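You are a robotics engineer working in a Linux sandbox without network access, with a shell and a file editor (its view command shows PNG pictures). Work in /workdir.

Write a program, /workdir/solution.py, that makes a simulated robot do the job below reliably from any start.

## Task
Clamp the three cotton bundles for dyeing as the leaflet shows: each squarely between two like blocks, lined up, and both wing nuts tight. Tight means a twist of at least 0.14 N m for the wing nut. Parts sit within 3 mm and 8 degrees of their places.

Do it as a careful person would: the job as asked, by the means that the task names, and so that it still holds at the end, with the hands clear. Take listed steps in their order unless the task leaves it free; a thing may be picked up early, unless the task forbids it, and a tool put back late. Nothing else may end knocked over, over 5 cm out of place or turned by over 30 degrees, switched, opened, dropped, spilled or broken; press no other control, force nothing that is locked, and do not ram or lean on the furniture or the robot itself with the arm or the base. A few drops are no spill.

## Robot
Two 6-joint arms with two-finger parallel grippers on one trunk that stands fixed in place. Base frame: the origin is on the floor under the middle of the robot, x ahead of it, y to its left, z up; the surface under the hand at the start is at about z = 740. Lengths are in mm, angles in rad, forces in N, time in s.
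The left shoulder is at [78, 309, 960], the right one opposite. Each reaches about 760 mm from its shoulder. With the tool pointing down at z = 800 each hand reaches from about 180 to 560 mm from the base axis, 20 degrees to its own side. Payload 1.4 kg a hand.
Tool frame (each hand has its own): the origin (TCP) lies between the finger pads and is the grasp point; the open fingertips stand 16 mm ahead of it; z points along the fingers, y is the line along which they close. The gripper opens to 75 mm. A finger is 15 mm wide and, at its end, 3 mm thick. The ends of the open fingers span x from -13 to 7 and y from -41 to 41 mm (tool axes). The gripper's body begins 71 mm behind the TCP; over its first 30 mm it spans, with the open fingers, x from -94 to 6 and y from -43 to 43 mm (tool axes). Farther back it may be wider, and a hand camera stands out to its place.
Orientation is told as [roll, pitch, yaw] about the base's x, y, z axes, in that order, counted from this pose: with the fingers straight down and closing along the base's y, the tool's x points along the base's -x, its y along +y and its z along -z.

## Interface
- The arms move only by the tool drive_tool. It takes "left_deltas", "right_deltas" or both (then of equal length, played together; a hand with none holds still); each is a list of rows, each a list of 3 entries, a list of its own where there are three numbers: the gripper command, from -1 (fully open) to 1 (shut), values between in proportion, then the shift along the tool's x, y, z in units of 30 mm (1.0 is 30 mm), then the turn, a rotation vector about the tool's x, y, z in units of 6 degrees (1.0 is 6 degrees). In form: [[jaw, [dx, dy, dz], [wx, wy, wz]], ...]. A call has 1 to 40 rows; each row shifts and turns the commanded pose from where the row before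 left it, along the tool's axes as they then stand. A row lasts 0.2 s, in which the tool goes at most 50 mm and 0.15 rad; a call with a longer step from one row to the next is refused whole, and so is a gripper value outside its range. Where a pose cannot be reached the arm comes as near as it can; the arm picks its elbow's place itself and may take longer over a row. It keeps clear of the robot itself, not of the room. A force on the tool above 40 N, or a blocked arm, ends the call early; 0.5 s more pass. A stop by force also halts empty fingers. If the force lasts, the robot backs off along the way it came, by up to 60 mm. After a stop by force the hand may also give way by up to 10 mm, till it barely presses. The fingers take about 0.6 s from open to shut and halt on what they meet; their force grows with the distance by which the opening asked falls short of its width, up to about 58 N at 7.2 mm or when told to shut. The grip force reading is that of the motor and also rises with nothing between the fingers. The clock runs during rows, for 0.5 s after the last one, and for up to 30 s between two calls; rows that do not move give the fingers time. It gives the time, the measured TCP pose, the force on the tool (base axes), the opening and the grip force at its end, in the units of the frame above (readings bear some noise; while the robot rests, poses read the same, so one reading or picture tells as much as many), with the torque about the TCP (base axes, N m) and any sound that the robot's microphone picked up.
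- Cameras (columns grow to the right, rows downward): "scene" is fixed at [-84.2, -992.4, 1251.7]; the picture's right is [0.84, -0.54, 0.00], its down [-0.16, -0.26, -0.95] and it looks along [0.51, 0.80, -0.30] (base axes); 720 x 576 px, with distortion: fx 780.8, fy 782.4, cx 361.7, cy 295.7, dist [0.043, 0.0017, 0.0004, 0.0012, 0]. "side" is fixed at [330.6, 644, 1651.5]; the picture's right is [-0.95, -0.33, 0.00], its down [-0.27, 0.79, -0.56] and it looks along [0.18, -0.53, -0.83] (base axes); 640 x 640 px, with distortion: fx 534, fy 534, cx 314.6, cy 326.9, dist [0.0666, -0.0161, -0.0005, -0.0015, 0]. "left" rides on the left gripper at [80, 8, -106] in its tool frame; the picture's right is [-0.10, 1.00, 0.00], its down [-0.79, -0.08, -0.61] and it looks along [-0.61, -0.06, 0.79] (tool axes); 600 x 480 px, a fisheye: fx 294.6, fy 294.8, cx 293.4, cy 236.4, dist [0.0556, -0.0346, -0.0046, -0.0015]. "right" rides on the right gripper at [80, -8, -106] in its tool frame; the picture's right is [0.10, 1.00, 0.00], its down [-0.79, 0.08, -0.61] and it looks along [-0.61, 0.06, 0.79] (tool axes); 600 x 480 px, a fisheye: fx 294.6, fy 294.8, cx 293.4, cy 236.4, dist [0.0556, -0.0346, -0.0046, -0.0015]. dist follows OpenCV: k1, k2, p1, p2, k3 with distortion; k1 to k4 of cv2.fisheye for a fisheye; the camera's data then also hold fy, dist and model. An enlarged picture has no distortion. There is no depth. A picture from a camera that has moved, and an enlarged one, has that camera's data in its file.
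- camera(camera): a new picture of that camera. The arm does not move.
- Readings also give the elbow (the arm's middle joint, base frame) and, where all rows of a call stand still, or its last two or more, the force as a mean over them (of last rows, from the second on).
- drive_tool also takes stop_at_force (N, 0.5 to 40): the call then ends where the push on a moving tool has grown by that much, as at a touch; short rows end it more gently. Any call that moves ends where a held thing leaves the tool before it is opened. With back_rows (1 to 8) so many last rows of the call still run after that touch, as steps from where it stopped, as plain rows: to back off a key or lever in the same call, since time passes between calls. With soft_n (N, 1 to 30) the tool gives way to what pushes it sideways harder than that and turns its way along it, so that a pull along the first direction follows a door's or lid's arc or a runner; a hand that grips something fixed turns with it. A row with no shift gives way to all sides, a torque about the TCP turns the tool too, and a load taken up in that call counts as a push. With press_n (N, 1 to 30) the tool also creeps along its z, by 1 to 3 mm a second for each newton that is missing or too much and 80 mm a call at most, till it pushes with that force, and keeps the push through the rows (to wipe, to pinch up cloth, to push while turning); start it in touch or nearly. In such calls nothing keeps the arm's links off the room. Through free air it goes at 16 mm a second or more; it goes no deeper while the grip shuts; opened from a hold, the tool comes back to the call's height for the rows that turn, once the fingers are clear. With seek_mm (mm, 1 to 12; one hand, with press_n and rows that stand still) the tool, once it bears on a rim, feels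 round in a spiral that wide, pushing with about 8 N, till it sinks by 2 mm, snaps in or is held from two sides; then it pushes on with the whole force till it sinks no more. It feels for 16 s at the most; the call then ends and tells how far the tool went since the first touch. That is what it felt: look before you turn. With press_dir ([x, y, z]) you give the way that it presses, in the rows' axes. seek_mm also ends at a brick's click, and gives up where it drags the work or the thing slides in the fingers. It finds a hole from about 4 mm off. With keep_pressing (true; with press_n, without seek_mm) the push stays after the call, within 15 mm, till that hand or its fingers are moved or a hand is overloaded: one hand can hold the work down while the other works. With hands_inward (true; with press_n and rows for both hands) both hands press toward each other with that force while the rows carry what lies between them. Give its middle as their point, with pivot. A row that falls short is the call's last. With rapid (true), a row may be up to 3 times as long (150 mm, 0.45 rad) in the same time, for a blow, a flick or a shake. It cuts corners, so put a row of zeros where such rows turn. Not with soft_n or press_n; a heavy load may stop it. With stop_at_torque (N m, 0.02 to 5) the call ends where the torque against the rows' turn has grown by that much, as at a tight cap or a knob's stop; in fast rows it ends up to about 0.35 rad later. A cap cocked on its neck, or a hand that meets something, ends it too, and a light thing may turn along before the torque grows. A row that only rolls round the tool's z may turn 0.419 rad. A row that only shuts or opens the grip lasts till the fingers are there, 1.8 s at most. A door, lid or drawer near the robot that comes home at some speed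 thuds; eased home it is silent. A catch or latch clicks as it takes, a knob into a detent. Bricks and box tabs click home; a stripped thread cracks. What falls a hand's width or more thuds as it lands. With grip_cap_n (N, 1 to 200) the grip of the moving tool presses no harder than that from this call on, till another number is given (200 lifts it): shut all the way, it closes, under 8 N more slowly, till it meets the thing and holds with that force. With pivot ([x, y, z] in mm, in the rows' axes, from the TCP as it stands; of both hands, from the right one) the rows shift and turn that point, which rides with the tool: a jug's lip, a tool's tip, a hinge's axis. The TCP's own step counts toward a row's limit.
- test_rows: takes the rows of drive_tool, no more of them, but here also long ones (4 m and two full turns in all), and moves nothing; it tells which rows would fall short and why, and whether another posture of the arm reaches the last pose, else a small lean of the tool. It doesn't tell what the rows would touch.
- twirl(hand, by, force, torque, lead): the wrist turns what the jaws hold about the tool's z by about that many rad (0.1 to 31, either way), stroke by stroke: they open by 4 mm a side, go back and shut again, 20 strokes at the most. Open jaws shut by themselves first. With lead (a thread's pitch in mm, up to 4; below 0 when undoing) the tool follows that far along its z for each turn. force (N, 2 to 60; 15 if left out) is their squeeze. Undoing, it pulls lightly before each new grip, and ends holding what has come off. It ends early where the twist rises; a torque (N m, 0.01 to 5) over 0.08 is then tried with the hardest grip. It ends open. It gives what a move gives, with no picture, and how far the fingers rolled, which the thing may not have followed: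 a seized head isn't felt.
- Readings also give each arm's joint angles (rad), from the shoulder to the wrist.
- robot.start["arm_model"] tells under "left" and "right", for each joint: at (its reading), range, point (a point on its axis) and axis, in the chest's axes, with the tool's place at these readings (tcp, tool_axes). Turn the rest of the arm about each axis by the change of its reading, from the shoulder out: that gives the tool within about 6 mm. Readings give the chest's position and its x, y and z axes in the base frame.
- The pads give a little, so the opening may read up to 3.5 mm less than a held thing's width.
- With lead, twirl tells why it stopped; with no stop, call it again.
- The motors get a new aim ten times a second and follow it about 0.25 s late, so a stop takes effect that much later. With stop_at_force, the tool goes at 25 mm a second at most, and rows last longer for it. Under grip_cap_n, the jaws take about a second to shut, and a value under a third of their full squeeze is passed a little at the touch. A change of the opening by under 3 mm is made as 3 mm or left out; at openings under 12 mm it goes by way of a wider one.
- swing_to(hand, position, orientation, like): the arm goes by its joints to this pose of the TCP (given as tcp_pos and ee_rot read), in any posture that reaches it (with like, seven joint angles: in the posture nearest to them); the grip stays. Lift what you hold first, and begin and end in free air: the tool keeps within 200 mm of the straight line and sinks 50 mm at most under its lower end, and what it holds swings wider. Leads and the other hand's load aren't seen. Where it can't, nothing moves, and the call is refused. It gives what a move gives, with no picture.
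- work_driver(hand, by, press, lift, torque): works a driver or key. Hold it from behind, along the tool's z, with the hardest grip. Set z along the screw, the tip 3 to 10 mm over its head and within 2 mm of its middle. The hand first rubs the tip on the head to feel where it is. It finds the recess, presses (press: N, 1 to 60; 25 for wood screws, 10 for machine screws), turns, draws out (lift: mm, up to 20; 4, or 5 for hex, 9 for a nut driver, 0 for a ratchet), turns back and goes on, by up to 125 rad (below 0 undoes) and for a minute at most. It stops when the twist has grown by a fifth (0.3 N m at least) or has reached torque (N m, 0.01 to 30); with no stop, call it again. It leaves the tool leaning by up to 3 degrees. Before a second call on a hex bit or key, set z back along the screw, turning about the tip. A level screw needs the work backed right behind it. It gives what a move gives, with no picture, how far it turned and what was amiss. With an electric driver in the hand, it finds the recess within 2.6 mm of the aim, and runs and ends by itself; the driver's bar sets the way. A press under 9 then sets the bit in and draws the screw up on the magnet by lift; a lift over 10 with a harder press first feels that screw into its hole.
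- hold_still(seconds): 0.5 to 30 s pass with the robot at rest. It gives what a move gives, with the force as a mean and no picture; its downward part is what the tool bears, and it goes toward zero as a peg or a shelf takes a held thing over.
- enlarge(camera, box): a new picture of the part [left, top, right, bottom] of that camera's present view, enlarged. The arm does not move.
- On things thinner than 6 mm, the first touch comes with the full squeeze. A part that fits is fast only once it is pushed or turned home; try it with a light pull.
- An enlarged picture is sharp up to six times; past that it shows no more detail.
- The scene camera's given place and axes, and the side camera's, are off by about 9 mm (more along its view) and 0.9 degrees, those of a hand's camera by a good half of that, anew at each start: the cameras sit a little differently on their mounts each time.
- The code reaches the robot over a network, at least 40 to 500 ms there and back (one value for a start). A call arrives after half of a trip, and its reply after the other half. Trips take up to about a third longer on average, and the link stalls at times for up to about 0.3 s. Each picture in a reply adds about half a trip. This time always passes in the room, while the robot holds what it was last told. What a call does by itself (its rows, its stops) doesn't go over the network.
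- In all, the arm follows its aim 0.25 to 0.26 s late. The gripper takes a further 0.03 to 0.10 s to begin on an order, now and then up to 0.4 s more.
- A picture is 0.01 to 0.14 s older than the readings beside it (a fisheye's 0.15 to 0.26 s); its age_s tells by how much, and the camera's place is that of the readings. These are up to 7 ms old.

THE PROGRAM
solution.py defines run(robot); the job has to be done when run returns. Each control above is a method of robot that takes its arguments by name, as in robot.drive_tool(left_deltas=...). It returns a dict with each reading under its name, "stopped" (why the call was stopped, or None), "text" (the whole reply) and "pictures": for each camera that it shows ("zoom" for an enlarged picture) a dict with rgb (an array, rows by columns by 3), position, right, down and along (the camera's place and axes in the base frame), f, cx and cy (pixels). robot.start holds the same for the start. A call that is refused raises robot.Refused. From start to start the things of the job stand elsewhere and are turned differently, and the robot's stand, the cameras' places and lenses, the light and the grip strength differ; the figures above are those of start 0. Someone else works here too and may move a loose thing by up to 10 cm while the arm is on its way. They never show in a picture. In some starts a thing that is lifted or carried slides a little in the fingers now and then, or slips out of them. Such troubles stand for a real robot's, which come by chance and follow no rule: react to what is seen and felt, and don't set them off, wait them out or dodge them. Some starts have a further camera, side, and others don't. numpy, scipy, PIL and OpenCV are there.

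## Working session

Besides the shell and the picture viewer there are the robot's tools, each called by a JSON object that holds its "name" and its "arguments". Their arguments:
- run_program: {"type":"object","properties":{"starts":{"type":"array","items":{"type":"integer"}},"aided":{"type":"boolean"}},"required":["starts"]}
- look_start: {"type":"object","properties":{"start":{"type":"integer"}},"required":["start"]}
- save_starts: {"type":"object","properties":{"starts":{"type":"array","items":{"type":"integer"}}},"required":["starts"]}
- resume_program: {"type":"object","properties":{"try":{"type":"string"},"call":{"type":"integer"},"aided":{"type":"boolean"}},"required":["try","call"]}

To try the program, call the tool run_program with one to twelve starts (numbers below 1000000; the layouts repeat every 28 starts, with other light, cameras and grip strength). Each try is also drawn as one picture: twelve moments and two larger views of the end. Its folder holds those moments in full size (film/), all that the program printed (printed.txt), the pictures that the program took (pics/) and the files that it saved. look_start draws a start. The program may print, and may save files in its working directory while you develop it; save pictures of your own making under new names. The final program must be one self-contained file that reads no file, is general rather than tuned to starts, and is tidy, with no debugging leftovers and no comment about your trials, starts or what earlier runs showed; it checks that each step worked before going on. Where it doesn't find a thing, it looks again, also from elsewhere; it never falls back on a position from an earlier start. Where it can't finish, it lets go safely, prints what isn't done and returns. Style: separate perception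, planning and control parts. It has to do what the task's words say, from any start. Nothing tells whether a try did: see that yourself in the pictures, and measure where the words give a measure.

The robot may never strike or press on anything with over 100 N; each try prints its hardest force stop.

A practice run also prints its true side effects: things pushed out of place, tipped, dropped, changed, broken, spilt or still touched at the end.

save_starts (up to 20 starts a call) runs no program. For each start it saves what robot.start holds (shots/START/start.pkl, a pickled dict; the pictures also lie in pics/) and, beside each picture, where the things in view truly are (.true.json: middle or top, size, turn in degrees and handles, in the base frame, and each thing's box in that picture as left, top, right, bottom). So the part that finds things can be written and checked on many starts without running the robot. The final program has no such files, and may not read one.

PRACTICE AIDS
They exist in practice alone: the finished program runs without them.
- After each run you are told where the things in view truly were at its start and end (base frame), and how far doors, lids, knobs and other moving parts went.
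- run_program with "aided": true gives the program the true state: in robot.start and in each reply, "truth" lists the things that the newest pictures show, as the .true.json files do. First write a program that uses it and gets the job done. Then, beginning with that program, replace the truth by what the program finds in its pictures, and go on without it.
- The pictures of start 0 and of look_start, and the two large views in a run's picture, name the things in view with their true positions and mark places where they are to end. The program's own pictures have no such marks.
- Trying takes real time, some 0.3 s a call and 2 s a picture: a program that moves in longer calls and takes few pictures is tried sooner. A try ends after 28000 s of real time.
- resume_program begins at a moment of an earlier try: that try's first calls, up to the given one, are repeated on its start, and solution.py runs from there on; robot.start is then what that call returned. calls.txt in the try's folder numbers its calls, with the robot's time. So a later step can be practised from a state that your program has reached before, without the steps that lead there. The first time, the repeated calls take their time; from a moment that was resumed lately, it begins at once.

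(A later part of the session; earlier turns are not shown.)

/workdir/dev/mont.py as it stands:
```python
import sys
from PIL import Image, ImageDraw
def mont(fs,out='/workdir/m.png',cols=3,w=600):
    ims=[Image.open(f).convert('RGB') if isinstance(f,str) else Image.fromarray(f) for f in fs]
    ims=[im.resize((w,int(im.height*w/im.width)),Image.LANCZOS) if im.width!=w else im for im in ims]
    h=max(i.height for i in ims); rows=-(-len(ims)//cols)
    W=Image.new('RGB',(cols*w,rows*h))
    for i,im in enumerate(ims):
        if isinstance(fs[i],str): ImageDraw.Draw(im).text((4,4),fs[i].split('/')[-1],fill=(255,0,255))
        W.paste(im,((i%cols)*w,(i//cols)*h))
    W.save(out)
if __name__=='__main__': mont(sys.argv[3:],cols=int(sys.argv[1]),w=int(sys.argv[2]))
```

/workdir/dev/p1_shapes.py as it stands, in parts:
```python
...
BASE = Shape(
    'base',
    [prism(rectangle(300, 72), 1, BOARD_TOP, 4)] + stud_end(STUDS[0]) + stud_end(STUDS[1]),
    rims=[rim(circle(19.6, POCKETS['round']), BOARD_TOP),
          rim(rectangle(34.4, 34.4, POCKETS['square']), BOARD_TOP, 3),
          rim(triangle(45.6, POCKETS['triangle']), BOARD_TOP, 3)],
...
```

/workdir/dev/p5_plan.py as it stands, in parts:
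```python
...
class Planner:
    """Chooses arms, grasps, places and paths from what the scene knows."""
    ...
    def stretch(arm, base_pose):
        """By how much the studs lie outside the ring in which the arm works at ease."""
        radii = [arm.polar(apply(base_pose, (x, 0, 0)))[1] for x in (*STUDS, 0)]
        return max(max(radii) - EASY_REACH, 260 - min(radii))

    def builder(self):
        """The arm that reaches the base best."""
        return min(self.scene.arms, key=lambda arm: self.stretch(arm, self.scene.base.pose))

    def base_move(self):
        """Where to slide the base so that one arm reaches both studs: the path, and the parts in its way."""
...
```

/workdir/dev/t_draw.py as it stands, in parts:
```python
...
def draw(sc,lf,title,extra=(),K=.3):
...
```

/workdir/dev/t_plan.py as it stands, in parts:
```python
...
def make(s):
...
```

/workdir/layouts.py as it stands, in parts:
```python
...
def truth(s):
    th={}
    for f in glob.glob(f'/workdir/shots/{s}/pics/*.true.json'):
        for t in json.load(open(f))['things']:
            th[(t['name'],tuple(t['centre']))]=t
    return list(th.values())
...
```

```bash
cd /workdir/dev && cat p6_control.py p7_job.py
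```

```text
# ======================================================================================
# Control
# ======================================================================================

FAST, SLOW, CREEP = 36.0, 12.0, 4.0      # millimetres in a row
ROW_TURN = 0.13
MOST_ROWS = 40


class Trouble(Exception):
    """A step went wrong, and has to be planned anew."""


def rows_between(start, end, jaw, speed):
    """The rows of a straight move between two readings."""
    twist = twist_between(start, end)
    count = max(1, math.ceil(max(length(twist[:3]) / speed, length(twist[3:]) / ROW_TURN)))
    return [[jaw, (rotation(-twist[3:] * k / count) @ twist[:3] / count / 30).tolist(),
             (twist[3:] / count / (6 * DEG)).tolist()] for k in range(count)]


class Hand:
    """Moves an arm's tool to true poses, and works its gripper."""

    def __init__(self, robot, planner, arm):
        self.robot, self.planner, self.arm = robot, planner, arm
        self.jaw = -1.0
        self.reply = robot.start

    def _still(self, count):
        return [[self.jaw, [0, 0, 0], [0, 0, 0]]] * count

    def _send(self, rows, **options):
        """Play the rows; tells whether they ran to their end."""
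        for first in range(0, len(rows), MOST_ROWS):
            self.reply = self.robot.drive_tool(**{self.arm.name + '_deltas': rows[first:first + MOST_ROWS]}, **options)
            self.arm.note(self.reply)
            if self.reply['stopped']:
                return False
        return True

    def drive(self, *legs, speed=FAST, rest=2, **options):
        """Go along each leg, a list of poses, with a pause between one leg and the next."""
        rows, at = [], self.arm.read
        for leg in legs:
            for tool in leg:
                read = self.arm.reading_for(tool)
                rows += rows_between(at, read, self.jaw, speed)
                at = read
            rows += self._still(1)
        if not self._send(rows + self._still(rest - 1), **options):
            raise Trouble(self.reply['stopped'])
        if length((self.arm.read - at)[:3, 3]) > 15:
            raise Trouble('the arm did not get there')

    def _run_up(self, goal):
        """A pose from which the joints come to the goal always the same way, which takes up their play."""
        sideways = heading(self.arm.polar(goal[:3, 3])[0] + math.pi / 2)
        return pose(rotation((0, 0, 1 * DEG)) @ goal[:3, :3], goal[:3, 3] + 4 * sideways + (0, 0, 6))

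    def travel(self, goal):
        """Go to a pose in free air, over the top of whatever stands between."""
        goal = self.planner.within_reach(self.arm, goal)
        run_up = self._run_up(goal)
        step = twist_between(self.arm.pose, goal)
        near = length((goal - self.arm.pose)[:2, 3]) < 12 and length(step[3:]) < 0.2
        route = [] if near else self.planner.route(self.arm, run_up)
        self.drive(*[leg for leg in (route[:1], route[1:], [run_up], [goal]) if leg])

    def rise(self, height, speed=SLOW):
        self.drive([self.planner.within_reach(self.arm, shift(z=height) @ self.arm.pose)], speed=speed)

    def stir(self, tool, width):
        """Circle ever wider about a pose, so that a hole which rests on a stud finds it."""
        self.drive([shift(*(1 + (width - 1) * share) * heading(6 * math.pi * share)) @ tool
                    for share in np.linspace(0, 1, 34)] + [tool], speed=SLOW)

    def screw(self, axis, angle, advance):
        """Turn clockwise about the upright line through a point, and sink by `advance` meanwhile.

        Gives the angle turned, and the torque against it.  A sharp rise of the torque ends the turn.
        """
        start, shares = self.arm.pose, np.linspace(0, 1, 1 + math.ceil(abs(angle) / 0.12))[1:]
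        guard = {'stop_at_torque': 0.15} if angle > 0.5 else {}
        with contextlib.suppress(Trouble):
            self.drive([level_pose(*axis - (0, 0, share * advance), -share * angle) @ shift(*-axis) @ start
                        for share in shares], rest=3, **guard)
        turned = wrap(tool_yaw(start) - tool_yaw(self.arm.pose) - angle / 2) + angle / 2
        return turned, self.reply[self.arm.name + '_wrist_torque'][2]

    def set_opening(self, opening):
        """The fingers go to this opening during the next move."""
        self.jaw = 1 - 2 * opening / WIDEST_OPENING

    def open(self, opening):
        self.set_opening(opening)
        self._send(self._still(3))

    def close(self, force):
        """Shut the fingers with this force; gives the width of what they hold."""
        self.jaw = 1.0
        self._send(self._still(6), grip_cap_n=force)
        return self.arm.opening

    def parked(self):
        azimuth, radius = self.arm.polar(self.arm.pose[:3, 3])
        return azimuth * self.arm.side > 0 and self.arm.pose[2, 3] > TABLE_Z + 150

    def park(self):
        azimuth = 25 * DEG * self.arm.side
        self.travel(tool_pose(self.arm.point(azimuth, 280, 940), azimuth, PITCHES[0]))


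# ======================================================================================
# The job
# ======================================================================================

# Poses for looking over the table: azimuth to the arm's own side, radius, height, pitch.
LOOKOUTS = [(-22, 340, 930, 15), (-22, 460, 910, 15), (15, 400, 930, 15), (-45, 400, 900, 15),
            (0, 270, 900, 8), (35, 330, 900, 15), (0, 500, 880, 22)]
TRIES = 4
JUST_SET = spread(1.5, 1.5, 2.5, 2.5)
JOGGED = spread(0.7, 0.1, 0.05, 0.3)
DRAGGED = spread(4, 0.1, 0.05, 1.8)
BAR_ON_STUDS = spread(0.4, 0.3, 0.2, 0.15)
MOST_STROKES = 30
ARM_STIFFNESS = 4.6                      # N to a millimetre of bending that the readings do not show
TIGHT, AMPLY_TIGHT = 0.14, 0.26          # N m


class Unfinished(Exception):
    """The job cannot be brought to its end."""


@dataclass
class Slot:
    """A place on the base, and the part that has been brought there."""
    label: str
    shape: Shape
    place: np.ndarray
    part: Part = None


def leaflet_slots():
    """The places in the order in which the leaflet fills them."""
    def blocks(label, z):
        return [Slot(f'{label} {shape.name} block', shape, shift(*POCKETS[shape.name], z)) for shape in BLOCKS]

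    bundles = [Slot(f'bundle on the {name} block', BUNDLE, shift(x, 0, POCKET_FLOOR + 16))
               for name, (x, _) in POCKETS.items()]
    bar = Slot('bar', BAR, shift(z=POCKET_FLOOR + 52))
    nuts = [Slot(f'wing nut by the {name} blocks', NUT, shift(x, 0, BAR_TOP)) for name, x in zip(('round', 'triangle'), STUDS)]
    return blocks('lower', POCKET_FLOOR) + bundles + blocks('upper', POCKET_FLOOR + 36) + [bar] + nuts


class Job:
    def __init__(self, robot):
        self.scene = Scene(robot)
        self.base = self.scene.base
        self.planner = Planner(self.scene)
        self.hands = {arm: Hand(robot, self.planner, arm) for arm in self.scene.arms}
        self.slots = leaflet_slots()
        self.taken_from = None

    def hand_for(self, arm):
        """This arm's hand, once the other one is out of its way."""
        for other, hand in self.hands.items():
            if other is not arm and not hand.parked():
                hand.park()
        return self.hands[arm]

    # ---------------------------------------------------------------- looking

    def look_from(self, arm, azimuth, radius, z, pitch):
        hand = self.hand_for(arm)
        azimuth *= DEG * arm.side
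        hand.set_opening(WIDEST_OPENING)
        hand.travel(tool_pose(arm.point(azimuth, radius, z), azimuth, pitch * DEG))
        if not arm.calibrated:
            self.scene.calibrate_camera(arm)
        self.scene.scan(arm)

    def search(self):
        """Look from one place after another until every part is found."""
        for lookout, arm in itertools.product(LOOKOUTS, self.scene.arms):
            if all(part.found for part in self.scene.parts):
                return
            self.look_from(arm, *lookout)

    def survey(self):
        for arm in self.scene.arms:
            self.scene.calibrate_camera(arm)
            self.scene.scan(arm)
        for arm, lookout in itertools.product(self.scene.arms, LOOKOUTS[:3]):
            self.look_from(arm, *lookout)
        self.search()
        for arm in self.scene.arms:
            arm.errors.loosen(0.2 * ARM_ERRORS)

    def inspect(self, arm, part):
        """Measure a part that the hand stands over."""
        part.local.loosen(NUDGED if part.holder is None else JUST_SET)
        seen = part in self.scene.scan(arm)
        if part.found and (part.holder is not None or part.shape is NUT):
            seen = self.scene.measure_closely(arm, part)
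        if not seen:
            part.put(None, part.pose, ON_TABLE)
            part.found = False
            raise Trouble(f'the {part.shape.name} is not where it was')

    def check_hold(self, arm, part):
        """Measure how the part sits in the fingers."""
        if not self.scene.measure_closely(arm, part):
            part.local.loosen(2 * part.play())
            if not self.scene.measure(self.scene.wide_view(arm), part):
                raise Trouble(f'the {part.shape.name} is not seen in the hand')

    # ---------------------------------------------------------------- taking and setting down

    def stand_over(self, hand, part, grasp):
        """Bring the tool by sight to above a pose that is given in the part's frame; gives that pose."""
        planned = part.pose
        tool = planned @ grasp
        for _ in range(3):
            hand.travel(shift(z=LOOK_HEIGHT) @ tool)
            self.inspect(hand.arm, part)
            aimed, tool = tool, part.shape.turned_like(part.pose, planned) @ grasp
            change = twist_between(aimed, tool)
            if length(change[:3]) > 30 or length(change[3:]) > 0.3:
                break
            if length(change[:3]) < 2.5:
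                return tool
        raise Trouble(f'the {part.shape.name} has moved')

    def take(self, part, move):
        hand, grip = self.hand_for(move.arm), GRIPS[part.shape.name]
        hand.set_opening(grip.opening)
        tool = self.stand_over(hand, part, move.grasp)
        if self.planner.clearance(gripper_shape(grip.opening), tool, part) < 0.5:
            raise Trouble(f'no room to take the {part.shape.name}')
        hand.drive([tool], speed=SLOW)
        if abs(hand.close(grip.force) - grip.width + 1) > 5:
            raise Trouble(f'the fingers missed the {part.shape.name}')
        self.taken_from = part.holder, part.pose
        part.put(hand.arm, part.pose, spread(1.5, 0.5, 1.5, 2))
        if part.shape is BAR:
            part.local.reset(squared_in_jaws(part.local.value), 0.6 * part.play())
        hand.rise(LOOK_HEIGHT)

    def let_go(self, hand, part, holder):
        part.put(holder, part.pose, JUST_SET)
        hand.open(GRIPS[part.shape.name].release)
        hand.rise(LOOK_HEIGHT)

    def set_down(self, part, goal):
        """Set a held part on the table."""
        hand = self.hands[part.holder]
        goal = self.planner.best_turn(hand.arm, part, goal, inverse(part.local.value))[1]
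        hand.travel(shift(z=LOOK_HEIGHT) @ goal @ inverse(part.local.value))
        self.scene.scan(hand.arm)
        hand.drive([goal @ inverse(part.local.value)], speed=SLOW)
        self.let_go(hand, part, None)
        part.put(None, flat_on_table(part.pose), NUDGED)

    def relay(self, part, receiver, kept_free=()):
        move = self.planner.relay(part, receiver, kept_free)
        if move is None:
            raise Trouble(f'no way to move the {part.shape.name}')
        self.take(part, move)
        self.set_down(part, move.goal)

    # ---------------------------------------------------------------- the base

    def slide_base(self, path):
        move = self.planner.stud_grasp(path)
        if move is None:
            raise Trouble('no stud is within reach')
        hand = self.hand_for(move.arm)
        hand.set_opening(40)
        hand.drive([self.stand_over(hand, self.base, move.grasp)], speed=SLOW)
        if not 2 < hand.close(STUD_GRIP.force) < 9:
            raise Trouble('the fingers missed the stud')
        hand.drive([place @ move.grasp for place in path], speed=SLOW)
        self.base.put(None, path[-1], spread(8, 0.3, 0.3, 8))
        hand.open(40)
        hand.rise(LOOK_HEIGHT + 20)
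        self.inspect(hand.arm, self.base)

    def position_base(self):
        """One step toward having the base where an arm reaches all of it; tells whether it is there."""
        if self.planner.stretch(self.planner.builder(), self.base.pose) <= 0:
            return True
        path, in_way = self.planner.base_move()
        if in_way:
            arm = min(self.scene.arms, key=lambda arm: self.planner.stretch(arm, path[-1]))
            self.relay(in_way[0], arm, [(BASE, place) for place in path])
        elif path:
            self.slide_base(path)
        return path is None

    # ---------------------------------------------------------------- stacking

    def sight(self, arm, part):
        """Measure both the held part and the base."""
        self.base.local.loosen(JOGGED)
        part.local.loosen(0.3 * IN_FINGERS)
        if part.shape is NUT:
            self.scene.measure_clamp(arm)
            return self.scene.measure_stud(arm, part)
        seen = self.base in self.scene.scan(arm)
        self.check_hold(arm, part)
        return seen

    def line_up(self, hand, part, place, within):
        """Bring the held part by sight to a place in the base's frame."""
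        for _ in range(4):
            hand.travel(self.base.pose @ place @ inverse(part.local.value))
            if not self.sight(hand.arm, part) and within > 2:
                raise Trouble('the base is not where it was')
            miss = twist_between(self.base.pose @ place, part.pose)
            log('  line_up', _fmt(miss))
            if length(miss[:2]) < within and abs(miss[5]) * part.shape.radius < within:
                return

    def insert(self, part, slot):
        hand = self.hands[part.holder]
        goal = self.planner.best_turn(hand.arm, part, self.base.pose @ slot.place, inverse(part.local.value))[1]
        place = inverse(self.base.pose) @ goal
        self.line_up(hand, part, shift(z=35) @ place, 6)
        self.line_up(hand, part, shift(z=10) @ place, 0.5)
        hand.drive([self.base.pose @ shift(z=-0.5) @ place @ inverse(part.local.value)], speed=CREEP)
        log('  down', _fmt(twist_between(self.base.pose @ place, part.pose)))
        self.let_go(hand, part, self.base)
        self.inspect(hand.arm, part)

    def watch(self, hand, stands, bar):
        """Measure the bar and the base from each stand; gives where its holes are from the studs' tips."""
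        self.base.local.loosen(0.5 * JOGGED)
        bar.local.loosen(0.3 * bar.play())
        if isinstance(bar.holder, Arm):
            bar.holder.drift.loosen(0.5 * DRIFT)
        for stand in sorted(stands, key=lambda stand: length((stand - hand.arm.pose)[:3, 3])):
            if length((stand - hand.arm.pose)[:3, 3]) > 15:
                hand.travel(stand)
            self.scene.measure_ends(hand.arm, bar)
        holes = apply(inverse(self.base.pose) @ bar.pose, [(x, 0, 0) for x in STUDS])
        misses = holes[np.argsort(holes[:, 0])] - [(x, 0, STUD_TOP) for x in STUDS]
        log('  watch', misses[0], misses[1], _err(self, bar)[-45:])
        return misses

    def fit_bar(self, bar, slot):
        hand = self.hands[bar.holder]
        goal = self.planner.best_turn(hand.arm, bar, self.base.pose @ slot.place, inverse(bar.local.value))[1]
        turned = pose((inverse(self.base.pose) @ goal)[:3, :3])

        def over_studs(first, second):
            """The tool's pose at which the holes are so high over the studs' tips."""
            lean = shift(z=STUD_TOP + (first + second) / 2) @ turn(y=(first - second) / (STUDS[1] - STUDS[0]))
            return self.base.pose @ lean @ turned @ inverse(bar.local.value)

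        def engage(end, *heights):
            hand.drive([over_studs(*heights)], speed=CREEP)
            for width in (3.0, 4.5, None):
                if watch()[end, 2] < -2.8:
                    return True
                if width:
                    hand.stir(over_studs(*heights), width)
            return False

        hand.travel(over_studs(22, 28))
        watcher = next(other for other in self.hands.values() if other is not hand)
        watcher.set_opening(WIDEST_OPENING)
        watch = functools.partial(self.watch, watcher, self.planner.watch_poses(watcher.arm, hand.arm, over_studs(8, 8)), bar)
        for _ in range(4):
            watch()
            for _ in range(3):
                hand.travel(over_studs(4, 10))
                if np.abs((watch() - [(0, 0, 4), (0, 0, 10)]) * (1, 1, 0.5)).max() < 1.0:
                    break
            if engage(0, -5, 3) and engage(1, -7, -5):
                hand.drive([over_studs(-12, -12)], speed=CREEP)
                if watch()[:, 2].max() < -8:
                    break
            hand.rise(30, CREEP)
        else:
            raise Trouble('the bar does not go over the studs')
        hand.drive([over_studs(*[slot.place[2, 3] - STUD_TOP - 0.5] * 2)], speed=CREEP)
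        self.let_go(hand, bar, self.base)
        watch()
        if self.sits(bar, slot):
            bar.local.reset(BAR.turned_like(slot.place, bar.local.value), BAR_ON_STUDS)

    def sits(self, part, slot):
        if part.shape is NUT:
            return part.holder is self.base
        miss = twist_between(slot.shape.turned_like(slot.place, part.local.value), part.local.value)
        log('  sits', slot.label, _fmt(miss))
        return length(miss[:2]) < 2.0 and abs(miss[2]) < 2.5 and length(miss[3:5]) < 3.5 * DEG and abs(miss[5]) < 4 * DEG

    def fill(self, slot):
        """One step toward having a part in the slot; tells whether it is there."""
        used = [other.part for other in self.slots if other is not slot]
        parts = [part for part in self.scene.standing(*used) if part.shape is slot.shape]
        parts = [part for part in parts if part.holder is self.base] or parts
        if not parts:
            raise Trouble(f'no {slot.shape.name} is found')
        moves = [(self.planner.direct(part, self.base.pose @ slot.place), part) for part in parts]
        moves = [(move, part) for move, part in moves if move]
        if not moves:
            part = min(parts, key=lambda part: min(arm.polar(part.position)[1] for arm in self.scene.arms))
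            self.relay(part, self.planner.builder())
            return False
        move, part = min(moves, key=lambda option: option[0].cost)
        self.take(part, move)
        self.check_hold(move.arm, part)
        {BAR: self.fit_bar, NUT: self.start_nut}.get(part.shape, self.insert)(part, slot)
        slot.part = part if self.sits(part, slot) else None
        return slot.part is not None

    # ---------------------------------------------------------------- the nuts

    def height_on_base(self, part):
        return apply(inverse(self.base.pose), part.position)[2]

    def is_on_stud(self, hand, nut):
        """Whether the pressed nut has sunk over the stud's tip, allowing for the give of the arm."""
        give = max(0.0, hand.reply[hand.arm.name + '_force'][2]) / ARM_STIFFNESS
        self.base.local.loosen(DRAGGED)
        self.sight(hand.arm, nut)
        log('  pressed', _abs(shift(z=-STUD_TOP) @ inverse(self.base.pose) @ nut.pose), 'give %.1f' % give)
        return self.height_on_base(nut) + give < STUD_TOP - 2

    def start_nut(self, nut, slot):
        """Set the held nut on its stud and give it its first half turn."""
        hand, tip = self.hands[nut.holder], shift(slot.place[0, 3], 0, STUD_TOP)
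        for _ in range(4):
            room = self.planner.stroke_room(hand.arm, self.base.pose @ tip @ inverse(nut.local.value))
            place = tip @ turn(z=2 * STROKE_END - room)
            self.line_up(hand, nut, shift(z=30) @ place, 6)
            self.line_up(hand, nut, shift(z=12) @ place, 0.6)
            with contextlib.suppress(Trouble):
                hand.drive([self.base.pose @ shift(z=-2.5) @ place @ inverse(nut.local.value)], speed=CREEP)
            turned = sum(hand.screw(nut.position, angle * DEG, advance)[0] for angle, advance in ((60, 0.5), (50, 3), (70, 1)))
            if self.is_on_stud(hand, nut):
                break
            hand.screw(nut.position, -turned - 15 * DEG, -3)
            hand.rise(25, CREEP)
        else:
            raise Trouble('the nut does not go on the stud')
        on_base = inverse(self.base.pose) @ nut.pose
        self.let_go(hand, nut, self.base)
        nut.local.reset(level_pose(tip[0, 3], 0, on_base[2, 3], yaw_of(on_base)), spread(0.2, 1.5, 0.5, 4))

    def follow_nut(self, arm, nut):
        """Measure a nut on its stud, and the clamp, which may have been dragged or turned."""
        nut.local.loosen(spread(0, 0.2, 0, 6))
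        self.base.local.loosen(DRAGGED)
        if not self.scene.measure_stud(arm, nut):
            self.base.local.loosen(4 * DRAGGED)
            if not (self.scene.measure_clamp(arm) and self.scene.measure_stud(arm, nut)):
                raise Trouble('the nut is not seen on its stud')
        log('  nut', _abs(nut.local.value), 'base', _abs(self.base.pose))

    def grip_nut(self, hand, nut, grasp):
        """Open the fingers, turn them back round the nut, and grip it for a new stroke."""
        arm, grip = hand.arm, GRIPS['nut']
        hand.open(grip.release)
        hand.drive(self.planner.sweep(arm, arm.pose, self.planner.stroke_start(arm, nut.pose, grasp)))
        self.follow_nut(arm, nut)
        hand.drive([NUT.turned_like(nut.pose, arm.pose @ inverse(grasp)) @ grasp], speed=CREEP)
        if abs(hand.close(grip.force) - grip.width + 1) > 3:
            raise Trouble('the fingers missed the wings')

    def turn_nut(self, hand, nut, torques):
        """One stroke, in smaller steps the nearer the nut is to tight; tells whether it came tight.

        The loose clamp slips on the table at about 0.25 N m, so a nut that turns the clamp along is tight too.
        """
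        clamp_yaw, step = yaw_of(self.base.pose), math.pi
        while (room := self.planner.stroke_room(hand.arm, hand.arm.pose)) > 3 * DEG:
            bearing = torques[-1] - np.median(torques) > 0.07
            if self.height_on_base(nut) < BAR_TOP + 2 or step < math.pi:
                step = 3 * DEG if bearing else 12 * DEG
            angle = min(step, room)
            turned, torque = hand.screw(nut.position, angle, THREAD_PITCH * angle / (2 * math.pi) + 0.25 * bearing)
            if abs(hand.arm.opening - GRIPS['nut'].width) > 4:
                raise Trouble('the wings slipped out of the fingers')
            nut.local.value = nut.local.value @ level_pose(0, 0, -THREAD_PITCH * turned / (2 * math.pi), -turned)
            torques.append(torque)
            held_up = turned < angle - 4 * DEG
            if torque > 0.11 or held_up:
                self.follow_nut(hand.arm, nut)
                twist = torque - np.median(torques)
                log('  twist %.2f' % twist, 'along %.1f' % (wrap(clamp_yaw - yaw_of(self.base.pose)) / DEG))
                if self.height_on_base(nut) < BAR_TOP + 3 and (
                        twist > AMPLY_TIGHT or torque > TIGHT and wrap(clamp_yaw - yaw_of(self.base.pose)) > 2.5 * DEG):
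                    return True
                if held_up and step < math.pi:
                    raise Trouble('the hand is held up')
                step = min(step, 12 * DEG) if held_up else step
        return False

    def tighten(self, slot):
        """Screw the nut down stroke by stroke until it is tight."""
        nut, move = slot.part, self.planner.turning(slot.part)
        if move is None:
            raise Trouble('the nut is out of reach')
        hand, torques = self.hand_for(move.arm), [0.03]
        hand.set_opening(GRIPS['nut'].release)
        hand.travel(shift(z=30) @ self.planner.stroke_start(hand.arm, nut.pose, move.grasp))
        self.follow_nut(hand.arm, nut)
        for _ in range(MOST_STROKES):
            self.grip_nut(hand, nut, move.grasp)
            if self.turn_nut(hand, nut, torques):
                hand.open(GRIPS['nut'].release)
                hand.rise(LOOK_HEIGHT)
                return True
        raise Trouble('the nut does not come tight')

    # ---------------------------------------------------------------- the whole

    def recover(self):
        """Empty the hands, take them clear of things, and find what is missing."""
        for arm, hand in self.hands.items():
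            for part in self.scene.parts:
                if part.holder is arm and abs(arm.opening - GRIPS[part.shape.name].width) < 6:
                    self.set_down(part, flat_on_table(self.taken_from[1]))
                elif part.holder is arm:
                    part.put(None, flat_on_table(part.pose), ON_TABLE)
                    part.found = False
            if hand.jaw > 0.99:
                hand.open(min(WIDEST_OPENING, arm.opening + 14))
            if arm.pose[2, 3] < TABLE_Z + 130 and not all(part.found for part in self.scene.parts):
                hand.rise(TABLE_Z + 140 - arm.pose[2, 3], FAST)
                self.scene.scan(arm)
        self.search()

    def persist(self, label, step, *arguments):
        """Repeat a step until it tells that it is done."""
        troubled = False
        for _ in range(TRIES):
            try:
                if troubled:
                    self.recover()
                troubled = False
                if step(*arguments):
                    return
            except Trouble:
                troubled = True
        raise Unfinished(label)

    def run(self):
        self.survey()
        self.persist('the base is out of reach', self.position_base)
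        for slot in self.slots:
            self.persist(slot.label, self.fill, slot)
        for slot in self.slots[-2:]:
            self.persist(slot.label, self.tighten, slot)
        for hand in self.hands.values():
            hand.park()


def run(robot):
    Job(robot).run()
```

```bash
cd /workdir/dev && cat p4_scene.py && cat t_plan.py t_bars.py build.py lib.py
```

```text
# ======================================================================================
# Perception: looking with the hands' cameras
# ======================================================================================

GOOD_SUPPORT = 0.5
FISHEYE_SIZE = np.array([600, 480])


def flat_on_table(place):
    return level_pose(*place[:2, 3], TABLE_Z, yaw_of(place))


class Scene:
    """All that is known of the arms, the table and the parts, and the ways to learn more."""

    def __init__(self, robot):
        self.robot = robot
        self.estimate = Estimate()
        self.arms = [Arm(name, self.estimate, robot.start) for name in ('left', 'right')]
        kinds = BLOCKS * 2 + [BUNDLE] * 3 + [BAR, BASE] + [NUT] * 2
        self.parts = [Part(shape, self.estimate) for shape in kinds]
        self.base, self.bar = (self.parts[kinds.index(shape)] for shape in (BASE, BAR))
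        self.table_outline = np.zeros((0, 2), np.float32)

    def standing(self, *but):
        """The parts whose places are known and that no hand holds."""
        return [part for part in self.parts if part.found and not isinstance(part.holder, Arm) and part not in but]

    def room_on_table(self, point):
        """How far a point lies inside the table's edge."""
        return cv2.pointPolygonTest(self.table_outline, (float(point[0]), float(point[1])), True)

    # ---------------------------------------------------------------- pictures

    def _view(self, arm, reply):
        view = View(next(iter(reply['pictures'].values())))
        view.arm = arm
        return view

    def wide_view(self, arm):
        return self._view(arm, self.robot.camera(camera=arm.name))

    def close_view(self, arm, points, border):
        """An enlarged picture that holds the points in the room, with so many pixels about them."""
        uv = arm.fisheye.pixels(apply(inverse(arm.pose @ arm.camera_in_tool().value), points))
        half = np.clip(np.ptp(uv, axis=0).max() / 2 + border, 50, 160)
        middle = np.clip((uv.min(0) + uv.max(0)) / 2, half, FISHEYE_SIZE - half)
        box = [int(side) for side in (*(middle - half), *(middle + half))]
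        return self._view(arm, self.robot.enlarge(camera=arm.name, box=box))

    def _stage(self, view, part=None):
        """Give the view its present best pose, and as screens all that may hide the part."""
        tool = inverse(view.arm.camera_in_tool().value)
        view.pose = view.arm.pose @ inverse(tool)
        view.screens = [(finger_shape(round(view.arm.opening)), tool, 1.5), (PALM, tool, 2.0)]
        view.screens += [(gripper_shape(round(arm.opening)), inverse(view.pose) @ arm.pose, 3.0)
                         for arm in self.arms if arm is not view.arm]
        for other in self.parts:
            if part is not None and other.found and other is not part:
                margin = 1.5 if other.position[2] > part.position[2] + 3 else -0.5
                view.screens.append((other.shape, inverse(view.pose) @ other.pose, margin))

    def _in_camera(self, view, part):
        if part.holder is view.arm:
            return view.arm.camera_in_tool().inverse() @ part.local.uncertain()
        return (view.arm.uncertain() @ view.arm.camera_in_tool()).inverse() @ part.uncertain()

    # ---------------------------------------------------------------- measuring

    def calibrate_camera(self, arm):
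        """Learn from the open fingers where the camera sits on the hand."""
        view = self._view(arm, self.robot.enlarge(camera=arm.name, box=[170, 120, 430, 380]))
        expected = arm.camera_in_tool().inverse()
        view.screens = [(PALM, expected.value, 8.0)]
        fit = max((match(view, finger_shape(WIDEST_OPENING), shift(z=depth) @ expected.value, self.estimate.doubt(expected))
                   for depth in (0, -5, 5, -10, 10, -15, 15)), key=lambda fit: fit.support)
        arm.calibrated = fit.support > 0.7
        if arm.calibrated:
            self.estimate.absorb(expected, fit)

    def shown(self, view, part):
        """The share of the part's edges that the view should show."""
        self._stage(view, part)
        return project_edges(view, part.shape, inverse(view.pose) @ part.pose).shown

    def _fit(self, view, part, known=np.zeros((6, 6))):
        self._stage(view, part)
        expected = self._in_camera(view, part)
        doubt = np.linalg.inv(np.linalg.inv(self.estimate.doubt(expected)) + known)
        fit = match(view, part.shape, expected.value, doubt)
        if (fit.shown < 0.12 and part.shape.radius < 60) or colour_match(view, part.shape, fit.place) < 0.35:
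            fit.support = 0.0
        return fit

    def measure(self, view, part):
        """Look for the part about where it is thought to be, and learn from it if it is there."""
        fit = self._fit(view, part)
        if fit.support < GOOD_SUPPORT:
            return False
        if self.estimate.weigh(self._in_camera(view, part), fit)[2] > 4.5:
            part.local.loosen(2 * part.play())
            fit = max(self._fit(view, part), fit, key=lambda fit: fit.support)
        self.estimate.absorb(self._in_camera(view, part), fit)
        return True

    def _adopt(self, view, part, guesses):
        """Give the part the place of a patch, if its shape fits there."""
        before, fits = part.pose, []
        for guess in guesses:
            part.put(None, guess, ON_TABLE)
            sight = unit(apply(inverse(guess), view.pose[:3, 3]))
            known = np.diag([0, 0, 0, 0, 0, (3 * DEG) ** -2 if part.shape.radius > 60 else 0.0])
            known[:3, :3] = (np.eye(3) - np.outer(sight, sight)) / 4 ** 2
            fits.append(self._fit(view, part, known))
        fit = max(fits, key=lambda fit: fit.support)
        if fit.support < GOOD_SUPPORT + 0.1 or fit.shown < 0.7:
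            part.put(None, before, ON_TABLE)
            return False
        part.put(None, flat_on_table(view.pose @ fit.place), ON_TABLE)
        self.estimate.absorb(self._in_camera(view, part), fit)
        part.found = True
        return True

    def _taken(self, view, place):
        """Whether a known part stands at this place or hides it."""
        point = place[:3, 3] + (0, 0, 10)
        for other in (part for part in self.parts if part.found):
            back = inverse(other.pose)
            if other.shape.hides(apply(back, view.pose[:3, 3]), apply(back, [point]), 7.0)[0]:
                return True
        return False

    def discover(self, view):
        """Search a wide view for the parts whose places are not known."""
        for shape in BLOCKS + [BUNDLE, BAR, BASE, NUT]:
            missing = [part for part in self.parts if part.shape is shape and not part.found]
            self._stage(view)
            for place in list(patches(view, shape))[:6] if missing else []:
                self._stage(view)
                clear = view.shows(apply(inverse(view.pose), [place[:3, 3]]))[0]
                if not missing or not clear or self._taken(view, place) or length(place[:3, 3] - view.pose[:3, 3]) > 560:
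                    continue
                part = min(missing, key=lambda part: length(part.position - place[:3, 3]))
                source = self.close_view(view.arm, [place[:3, 3] + (0, 0, 10)], 50) if shape is NUT else view
                if self._adopt(source, part, [place, place @ turn(z=math.pi)] if shape is BASE else [place]):
                    missing.remove(part)

    def _note_table(self, view):
        self._stage(view)
        mask = cv2.erode((view.share('table') > 0.7).astype(np.uint8), np.ones((7, 7)))
        _, labels, stats, _ = cv2.connectedComponentsWithStats(mask)
        large = np.isin(labels, np.flatnonzero(stats[1:, cv2.CC_STAT_AREA] > 3000) + 1)
        ground = view.on_level(np.argwhere(large)[::7, ::-1], TABLE_Z)
        ground = ground[np.linalg.norm(ground - view.pose[:3, 3], axis=1) < 500, :2].astype(np.float32)
        if len(ground):
            self.table_outline = cv2.convexHull(np.vstack([self.table_outline, ground]))[:, 0]

    def measure_closely(self, arm, part, points=None):
        """Measure the part in an enlarged picture of it, or of these points in the room."""
        if points is None:
            points = apply(part.pose, part.shape.corners)
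        return self.measure(self.close_view(arm, points, 14), part)

    def measure_ends(self, arm, bar):
        """Measure the base and the bar over it, in an enlarged picture of each end."""
        box = np.array([(x, y, z) for x in (-30, 30) for y, z in ((-36, 0), (36, 0), (0, 130))])
        eye = apply(arm.pose, arm.lens[:3, 3])
        for x in sorted(STUDS, key=lambda x: length(apply(self.base.pose, (x, 0, 0)) - eye)):
            view = self.close_view(arm, apply(self.base.pose, box + (x, 0, 0)), 6)
            view.depth_error = 0.02
            for part in (self.base, bar):
                self.measure(view, part)

    def measure_clamp(self, arm):
        """Measure the base and the bar on it in a wide view."""
        view = self.wide_view(arm)
        return any([self.measure(view, part) for part in (self.bar, self.base)])

    def measure_stud(self, arm, nut):
        """Measure a nut, and the bar and the stud under it, in one enlarged picture."""
        x = math.copysign(STUDS[1], apply(inverse(self.base.pose), nut.position)[0])
        about = apply(self.base.pose, [(x + a, b, BAR_TOP) for a in (-22, 22) for b in (-22, 22)])
        view = self.close_view(arm, np.vstack([about, apply(nut.pose, NUT.corners)]), 4)
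        bar_seen, _, nut_seen = (self.measure(view, part) for part in (self.bar, self.base, nut))
        return bar_seen and nut_seen

    def scan(self, arm):
        """Take a wide view: follow up the parts on the table, note which are gone, find missing ones.

        Gives the parts that were seen.
        """
        view = self.wide_view(arm)
        seen = []
        for part in sorted(self.standing(), key=lambda part: length(part.position - arm.pose[:3, 3]) - part.shape.radius):
            shown = self.shown(view, part)
            distance = length(part.position - view.pose[:3, 3])
            if part.holder is not None or shown < (0.12 if part is self.base else 0.3) or distance > (260 if part.shape is NUT else 480):
                continue
            if self.measure(view, part):
                seen.append(part)
            elif shown > 0.75 and distance < 380 and part.shape is not NUT:
                part.found = False
        unknown = [part for part in self.parts if not part.found]
        self.discover(view)
        seen += [part for part in unknown if part.found]
        if len(seen) > 1:
            self._note_table(view)
        return seen
from lib import *
from layouts import truth,start
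import time
class R: pass
def make(s):
    r=R(); r.start=start(s); sc=Scene(r); T=truth(s); P=[]
    for t in T:
        n=t['name']; k=[k for k in('round','square','triangle','bundle','bar','base','nut') if k in n]
        if not k: continue
        p=[p for p in sc.parts if p.shape.name==k[0] and not p.found][0]; p.put(None,true_pose(t),NUDGED); p.found=True
    # table outline from the start pictures
    for a in sc.arms:
        v=View(r.start['pictures'][a.name]); v.arm=a; sc._note_table(v)
    pts=np.array([p.position[:2] for p in sc.parts if p.found],np.float32)
    sc.table_outline=cv2.convexHull(np.vstack([sc.table_outline,pts+[40,0]]).astype(np.float32))[:,0]
    return sc,[t for t in T if 'leaflet' in t['name']]
if __name__=='__main__':
  for s in map(int,sys.argv[1:]) if sys.argv[1:] else range(28):
    t0=time.time(); sc,lf=make(s); pl=Planner(sc); b=sc.base; out=[s,'miss',[p.shape.name for p in sc.parts if not p.found],'edge',int(sc.table_outline[:,0].min())]
    a=pl.builder(); st=pl.stretch(a,b.pose); out+=['stretch',int(st)]
    if st>0:
        path,way=pl.base_move()
        if path is None: print(*out,'NO BASE MOVE'); continue
        m=pl.stud_grasp(path); out+=['->',(path[-1]-b.pose)[:2,3].astype(int),int(wrap(yaw_of(path[-1])-yaw_of(b.pose))/DEG),[p.shape.name for p in way],m and m.arm.name]
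        for p in way:
            m=pl.relay(p,min(sc.arms,key=lambda a:pl.stretch(a,path[-1])),[(BASE,q) for q in path])
            if m: p.put(None,m.goal,NUDGED)
            else: out+=['STUCK']
        b.put(None,path[-1],NUDGED); a=pl.builder()
    out+=[a.name,'|']
    for p in sc.parts:
        if p is b or not p.found: continue
        g=b.pose@(shift(*POCKETS[p.shape.name],12) if p.shape in BLOCKS else shift(0,0,28) if p.shape is BUNDLE else shift(z=64) if p.shape is BAR else shift(130,0,87)); n=0
        while n<3 and not pl.direct(p,g):
            m=pl.relay(p,a) if p.shape is not BAR else None
            if not m: n=9; break
            p.put(None,m.goal,NUDGED); n+=1
        if n: out.append(f'{p.shape.name}:{n}'+(f'({min(x.polar(p.position)[1] for x in sc.arms):.0f})' if n>2 else ''))
        p.found=False
    print(*out,'%.0fs'%(time.time()-t0),flush=True)
from t_plan import *
for s in range(28):
    sc,lf=make(s); pl=Planner(sc); b=sc.base; bar=sc.bar
    if pl.stretch(pl.builder(),b.pose)>0:
        path,way=pl.base_move(); b.put(None,path[-1],NUDGED)
    out=[s,'bar',bar.position[:2].astype(int),int(wrap(yaw_of(bar.pose),math.pi)/DEG),'base',b.position[:2].astype(int),int(wrap(yaw_of(b.pose),math.pi)/DEG)]
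    for a in sc.arms:
        q=apply(inverse(bar.pose),a.root); out+=[a.name[0],'along %d perp %d'%(q[0],abs(q[1]))]
    l=lf[0] if lf else None
    out+=['leaf',l and (l['centre'][:2],l['yaw'],l['size'])]
    print(*out)
"""build.py [final] [main=FILE] [resume=STATE.pkl]"""
import glob,sys,base64,os
d=os.path.dirname(os.path.abspath(__file__)); a=dict((x.split('=')+[1])[:2] for x in sys.argv[1:])
s=''.join(open(f).read() for f in sorted(glob.glob(d+'/p[0-9]_*.py')))
import re
s=re.sub(r'\n{4,}','\n\n\n',s)
if 'final' not in a:
    s+=open(d+'/tail.py').read()
    if 'resume' in a: s+='RESUME = %r\n'%base64.b64encode(open(a['resume'],'rb').read()).decode()
    if 'main' in a: s+=open(a['main']).read()+'\nMAIN = main\n'
compile(s,'solution.py','exec'); open(d+'/../solution.py','w').write(s); print(len(s.split('\n')),'lines')
import glob,os,pickle,sys
_d=os.path.dirname(os.path.abspath(__file__))
for _f in sorted(glob.glob(_d+'/p[0-9]_*.py')): exec(compile(open(_f).read(),_f,'exec'))
from mont import mont
sys.path.insert(0,'/workdir')
np.set_printoptions(precision=2,suppress=True,linewidth=200)
def overlay(view,items,S=2,crop=None):
    im=cv2.resize(view.rgb.astype(np.uint8),None,fx=S,fy=S,interpolation=cv2.INTER_CUBIC); allp=[]
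    for shape,place in items:
        e=project_edges(view,shape,place); allp.append(e.uv)
        for p,o in zip(e.uv,e.outline): cv2.circle(im,tuple(int(round(x*16)) for x in (p+.5)*S-.5),14,(255,0,255) if o else (0,255,0),-1,cv2.LINE_AA,4)
    if crop and len(np.vstack(allp)):
        p=np.vstack(allp)*S; c=(p.min(0)+p.max(0))/2; r=(p.max(0)-p.min(0)).max()/2+crop
        im=cv2.getRectSubPix(im,(int(2*r),int(2*r)),tuple(c))
    return im
def true_pose(t): return level_pose(t['centre'][0],t['centre'][1],t['foot_top_z'][0],t['yaw']*DEG)
def reading_pose(r,h): return pose(Rotation.from_euler('xyz',r[h+'_ee_rot']).as_matrix()@FINGERS_DOWN,r[h+'_tcp_pos'])
def restored(run,call):
    from layouts import start
    run=run if '/' in run else glob.glob(f'/workdir/runs/{run}*')[0]
    fs=sorted(glob.glob(run+'/state_*.pkl')); f=[x for x in fs if int(x[-8:-4])<=call][-1]; st=pickle.load(open(f,'rb'))
    class R: pass
    r=R(); r.start=start(int(run.split('start')[-1])%28); job=Job(r)
    t=open(_d+'/tail.py').read(); exec(t[t.index('def _restore'):t.index('def checkpoint')],globals()); _restore(job,st); return job
```

```bash
cd /workdir/dev && export OMP_NUM_THREADS=1 OPENBLAS_NUM_THREADS=1 && cat layouts.py 2>/dev/null || cat ../layouts.py; cat t_draw.py; python t_bars.py; python - <<'E'
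from lib import *
from layouts import truth,start
for t in truth(4): print(t)
E
```

```text
import json,glob,pickle,numpy as np
def truth(s):
    th={}
    for f in glob.glob(f'/workdir/shots/{s}/pics/*.true.json'):
        for t in json.load(open(f))['things']:
            th[(t['name'],tuple(t['centre']))]=t
    return list(th.values())
def start(s): return pickle.load(open(f'/workdir/shots/{s}/start.pkl','rb'))
if __name__=='__main__':
    S=set()
    for s in range(28):
        T=truth(s); st=start(s)
        S|=set((t['name'],tuple(t['size']),tuple(t['foot_top_z'])) for t in T)
        L=np.array(st['arm_model']['left']['point'][0][:2]);R=np.array(st['arm_model']['right']['point'][0][:2])
        d=lambda p:(int(np.linalg.norm(p[:2]-L)),int(np.linalg.norm(p[:2]-R)))
        b=[t for t in T if 'base' in t['name']][0]; c=np.array(b['centre'][:2]); u=np.array([np.cos(np.radians(b['yaw'])),np.sin(np.radians(b['yaw']))])
        f=lambda n:[min(d(np.array(t['centre']))) for t in T if n in t['name']]
        print(s,L,'studs',d(c-130*u),d(c+130*u),'mid',d(c),'bar',[d(np.array(t['centre'])) for t in T if 'bar' in t['name']][0],'blk',max(f('block')),'bund',sorted(f('bundle')),'nut',f('nut'))
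    print(S)
    for s in (0,5,9):
        m=start(s)['arm_model']['left']; print(m['range'])
from t_plan import *
def draw(sc,lf,title,extra=(),K=.3):
    im=np.full((int(720*K),int(1300*K),3),255,np.uint8); f=lambda p:np.array([[(780-x[1])*K,(880-x[0])*K] for x in p]).astype(np.int32)
    cv2.fillPoly(im,[f(sc.table_outline)],(215,240,240))
    for y in(300,-300):
        for r in(510,660): cv2.circle(im,tuple(int(v) for v in f([(60,y)])[0]),int(r*K),(170,170,170),1)
    col=dict(round=(220,0,0),square=(220,200,0),triangle=(0,0,220),bundle=(130,130,130),bar=(110,60,20),base=(230,180,110),nut=(0,0,0))
    for p in sc.parts:
        if p.found: cv2.fillPoly(im,[cv2.convexHull(f(apply(p.pose,p.shape.corners)))],col[p.shape.name])
    for sh,pl in extra: cv2.polylines(im,[cv2.convexHull(f(apply(pl,sh.corners)))],True,(255,0,255))
    for t in lf: cv2.polylines(im,[f(apply(true_pose(t),np.c_[rectangle(*t['size'][:2]),[0]*4]))],True,(0,150,0))
    cv2.putText(im,str(title),(3,16),0,.6,(0,0,0),2); return im
if __name__=='__main__':
    ims=[]
    for s in range(28):
        sc,lf=make(s); ims.append(draw(sc,lf,s))
    mont(ims,cols=5,w=390)
0 bar [ 661 -140] -85 base [411 204] -67 l along 490 perp 560 r along -107 perp 612 leaf None
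1 bar [585 261] -90 base [ 475 -194] -74 l along 38 perp 525 r along -561 perp 525 leaf None
2 bar [687  72] -72 base [388 144] -83 l along -410 perp 525 r along 160 perp 711 leaf None
3 bar [688 353] 72 base [423 285] -60 l along 234 perp 585 r along 808 perp 409 leaf None
4 bar [701 370] 85 base [415 172] -86 l along -114 perp 634 r along -713 perp 592 leaf None
5 bar [531 146] -81 base [361 117] 63 l along 225 perp 441 r along -366 perp 534 leaf None
6 bar [618 165] -81 base [486 227] 79 l along 220 perp 530 r along -371 perp 623 leaf None
7 bar [581 341] 86 base [445 219] 76 l along 68 perp 518 r along 667 perp 486 leaf None
8 bar [586 -15] 85 base [331  47] 84 l along 267 perp 551 r along -329 perp 499 leaf None
9 bar [570 184] -78 base [384 201] 52 l along -219 perp 474 r along 367 perp 599 leaf None
10 bar [662 233] 89 base [435 268] -68 l along -56 perp 603 r along 543 perp 592 leaf None
11 bar [565 252] -83 base [377 129] 17 l along -109 perp 495 r along 486 perp 568 leaf None
12 bar [321 126] -80 base [463 149] 62 l along 216 perp 226 r along -374 perp 331 leaf None
13 bar [572 227] 88 base [395 304] -56 l along -55 perp 514 r along 544 perp 493 leaf None
14 bar [599 -47] 85 base [423 130] 79 l along 308 perp 561 r along -289 perp 520 leaf None
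15 bar [592 117] -87 base [386 153] -75 l along -210 perp 521 r along 388 perp 553 leaf None
16 bar [575  74] -76 base [407 151] -75 l along 336 perp 450 r along -248 perp 585 leaf None
17 bar [664 343] 85 base [417 258] -63 l along 85 perp 599 r along 683 perp 557 leaf None
18 bar [638 291] 86 base [472 158] 69 l along -21 perp 577 r along -620 perp 546 leaf None
19 bar [639  -1] -81 base [435 139] 54 l along 378 perp 531 r along -215 perp 614 leaf None
20 bar [611  56] -76 base [336  69] 80 l along -370 perp 475 r along 212 perp 620 leaf None
21 bar [524  73] -90 base [363 205] -81 l along 226 perp 464 r along -373 perp 464 leaf None
22 bar [602 192] 80 base [455 234] 74 l along -12 perp 552 r along 578 perp 448 leaf None
23 bar [474 227] 5 base [400 151] 39 l along -404 perp 115 r along -466 perp 480 leaf None
24 bar [673  94] -84 base [ 440 -108] -54 l along -268 perp 588 r along 327 perp 650 leaf None
25 bar [650 165] -90 base [397 107] 89 l along -135 perp 590 r along 465 perp 590 leaf None
26 bar [461 165] 3 base [413 333] 46 l along -393 perp 155 r along -424 perp 443 leaf None
27 bar [ 638 -119] -90 base [457 138] 67 l along -419 perp 578 r along 180 perp 578 leaf None
{'name': 'dye clamp base', 'centre': [475.0, 152.0, 784.0], 'size': [300.0, 72.0, 88.0], 'yaw': -74.0, 'tilt': 0, 'foot_top_z': [740.0, 827.0], 'box': [80, 231, 227, 345]}
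{'name': 'round resist block', 'centre': [421.0, 408.0, 748.0], 'size': [38.0, 38.0, 16.0], 'yaw': -65.0, 'tilt': 0, 'foot_top_z': [740.0, 756.0], 'box': [268, 215, 296, 244]}
{'name': 'round resist block', 'centre': [487.0, 374.0, 748.0], 'size': [38.0, 38.0, 16.0], 'yaw': -110.0, 'tilt': 0, 'foot_top_z': [740.0, 756.0], 'box': [257, 256, 282, 281]}
{'name': 'folded cotton bundle', 'centre': [708.0, 17.0, 750.0], 'size': [52.0, 52.0, 20.0], 'yaw': -122.0, 'tilt': 0, 'foot_top_z': [740.0, 760.0]}
{'name': 'square resist block', 'centre': [398.0, 480.0, 748.0], 'size': [33.0, 33.0, 16.0], 'yaw': 69.0, 'tilt': 0, 'foot_top_z': [740.0, 756.0], 'box': [317, 192, 348, 222]}
{'name': 'square resist block', 'centre': [574.0, 513.0, 748.0], 'size': [33.0, 33.0, 16.0], 'yaw': -88.0, 'tilt': 0, 'foot_top_z': [740.0, 756.0], 'box': [350, 283, 373, 304]}
{'name': 'folded cotton bundle', 'centre': [612.0, -104.0, 750.0], 'size': [52.0, 52.0, 20.0], 'yaw': -14.0, 'tilt': 0, 'foot_top_z': [740.0, 760.0], 'box': [74, 319, 103, 344]}
{'name': 'triangle resist block', 'centre': [470.0, 595.0, 748.0], 'size': [43.0, 38.0, 16.0], 'yaw': -88.0, 'tilt': 0, 'foot_top_z': [740.0, 756.0], 'box': [415, 223, 427, 233]}
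{'name': 'triangle resist block', 'centre': [623.0, 329.0, 748.0], 'size': [43.0, 38.0, 16.0], 'yaw': -105.0, 'tilt': 0, 'foot_top_z': [740.0, 756.0], 'box': [251, 315, 276, 335]}
{'name': 'folded cotton bundle', 'centre': [557.0, -210.0, 750.0], 'size': [52.0, 52.0, 20.0], 'yaw': -127.0, 'tilt': 0, 'foot_top_z': [740.0, 760.0], 'box': [38, 303, 61, 330]}
{'name': 'clamp bar', 'centre': [701.0, 370.0, 746.0], 'size': [300.0, 40.0, 12.0], 'yaw': 86.0, 'tilt': 0, 'foot_top_z': [740.0, 752.0], 'box': [223, 331, 367, 355]}
{'name': 'wing nut', 'centre': [418.0, -95.0, 750.0], 'size': [36.0, 19.0, 20.0], 'yaw': -155.0, 'tilt': 0, 'foot_top_z': [740.0, 760.0], 'box': [34, 262, 48, 278]}
{'name': 'wing nut', 'centre': [467.0, -147.0, 750.0], 'size': [36.0, 19.0, 20.0], 'yaw': -55.0, 'tilt': 0, 'foot_top_z': [740.0, 760.0], 'box': [37, 282, 48, 296]}
```

```bash
cd /workdir/dev && export OMP_NUM_THREADS=1 OPENBLAS_NUM_THREADS=1 && cat > t_draw2.py <<'E'
from t_draw import *
ims=[]
for s in map(int,sys.argv[1:]):
    sc,lf=make(s); pl=Planner(sc); ex=[]
    if pl.stretch(pl.builder(),sc.base.pose)>0:
        path,way=pl.base_move(); ex=[(BASE,path[-1])]
    ims.append(draw(sc,lf,s,ex,K=.4))
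mont(ims,cols=4,w=520)
E
python t_draw2.py 0 1 2 3 4 6 8 10 14 15 17 18 19 20 22 23 24 25 26 27; cat mont.py; cat t_leaf.py
```

```text
import sys
from PIL import Image, ImageDraw
def mont(fs,out='/workdir/m.png',cols=3,w=600):
    ims=[Image.open(f).convert('RGB') if isinstance(f,str) else Image.fromarray(f) for f in fs]
    ims=[im.resize((w,int(im.height*w/im.width)),Image.LANCZOS) if im.width!=w else im for im in ims]
    h=max(i.height for i in ims); rows=-(-len(ims)//cols)
    W=Image.new('RGB',(cols*w,rows*h))
    for i,im in enumerate(ims):
        if isinstance(fs[i],str): ImageDraw.Draw(im).text((4,4),fs[i].split('/')[-1],fill=(255,0,255))
        W.paste(im,((i%cols)*w,(i//cols)*h))
    W.save(out)
if __name__=='__main__': mont(sys.argv[3:],cols=int(sys.argv[1]),w=int(sys.argv[2]))
from lib import *
from layouts import truth,start
print([t for t in truth(0) if 'leaflet' in t['name']])
print(set(t['name'] for s in range(28) for t in truth(s)))
for s in range(28):
    T=truth(s); lf=[t for t in T if 'leaflet' in t['name']]
    if not lf: print(s,'no leaflet'); continue
    lf=lf[0]; L=prism(rectangle(*lf['size'][:2]),-50,50); P=inverse(true_pose(lf)); out=[]
    for t in T:
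        if t is lf: continue
        c=apply(P@true_pose(t),prism(rectangle(*t['size'][:2]),0,5).points); d=L.distance(c).min()
        if d<70: out.append((t['name'].split()[-1],int(d)))
    print(s,np.round(lf['centre']),lf['size'],lf['yaw'],out)
```

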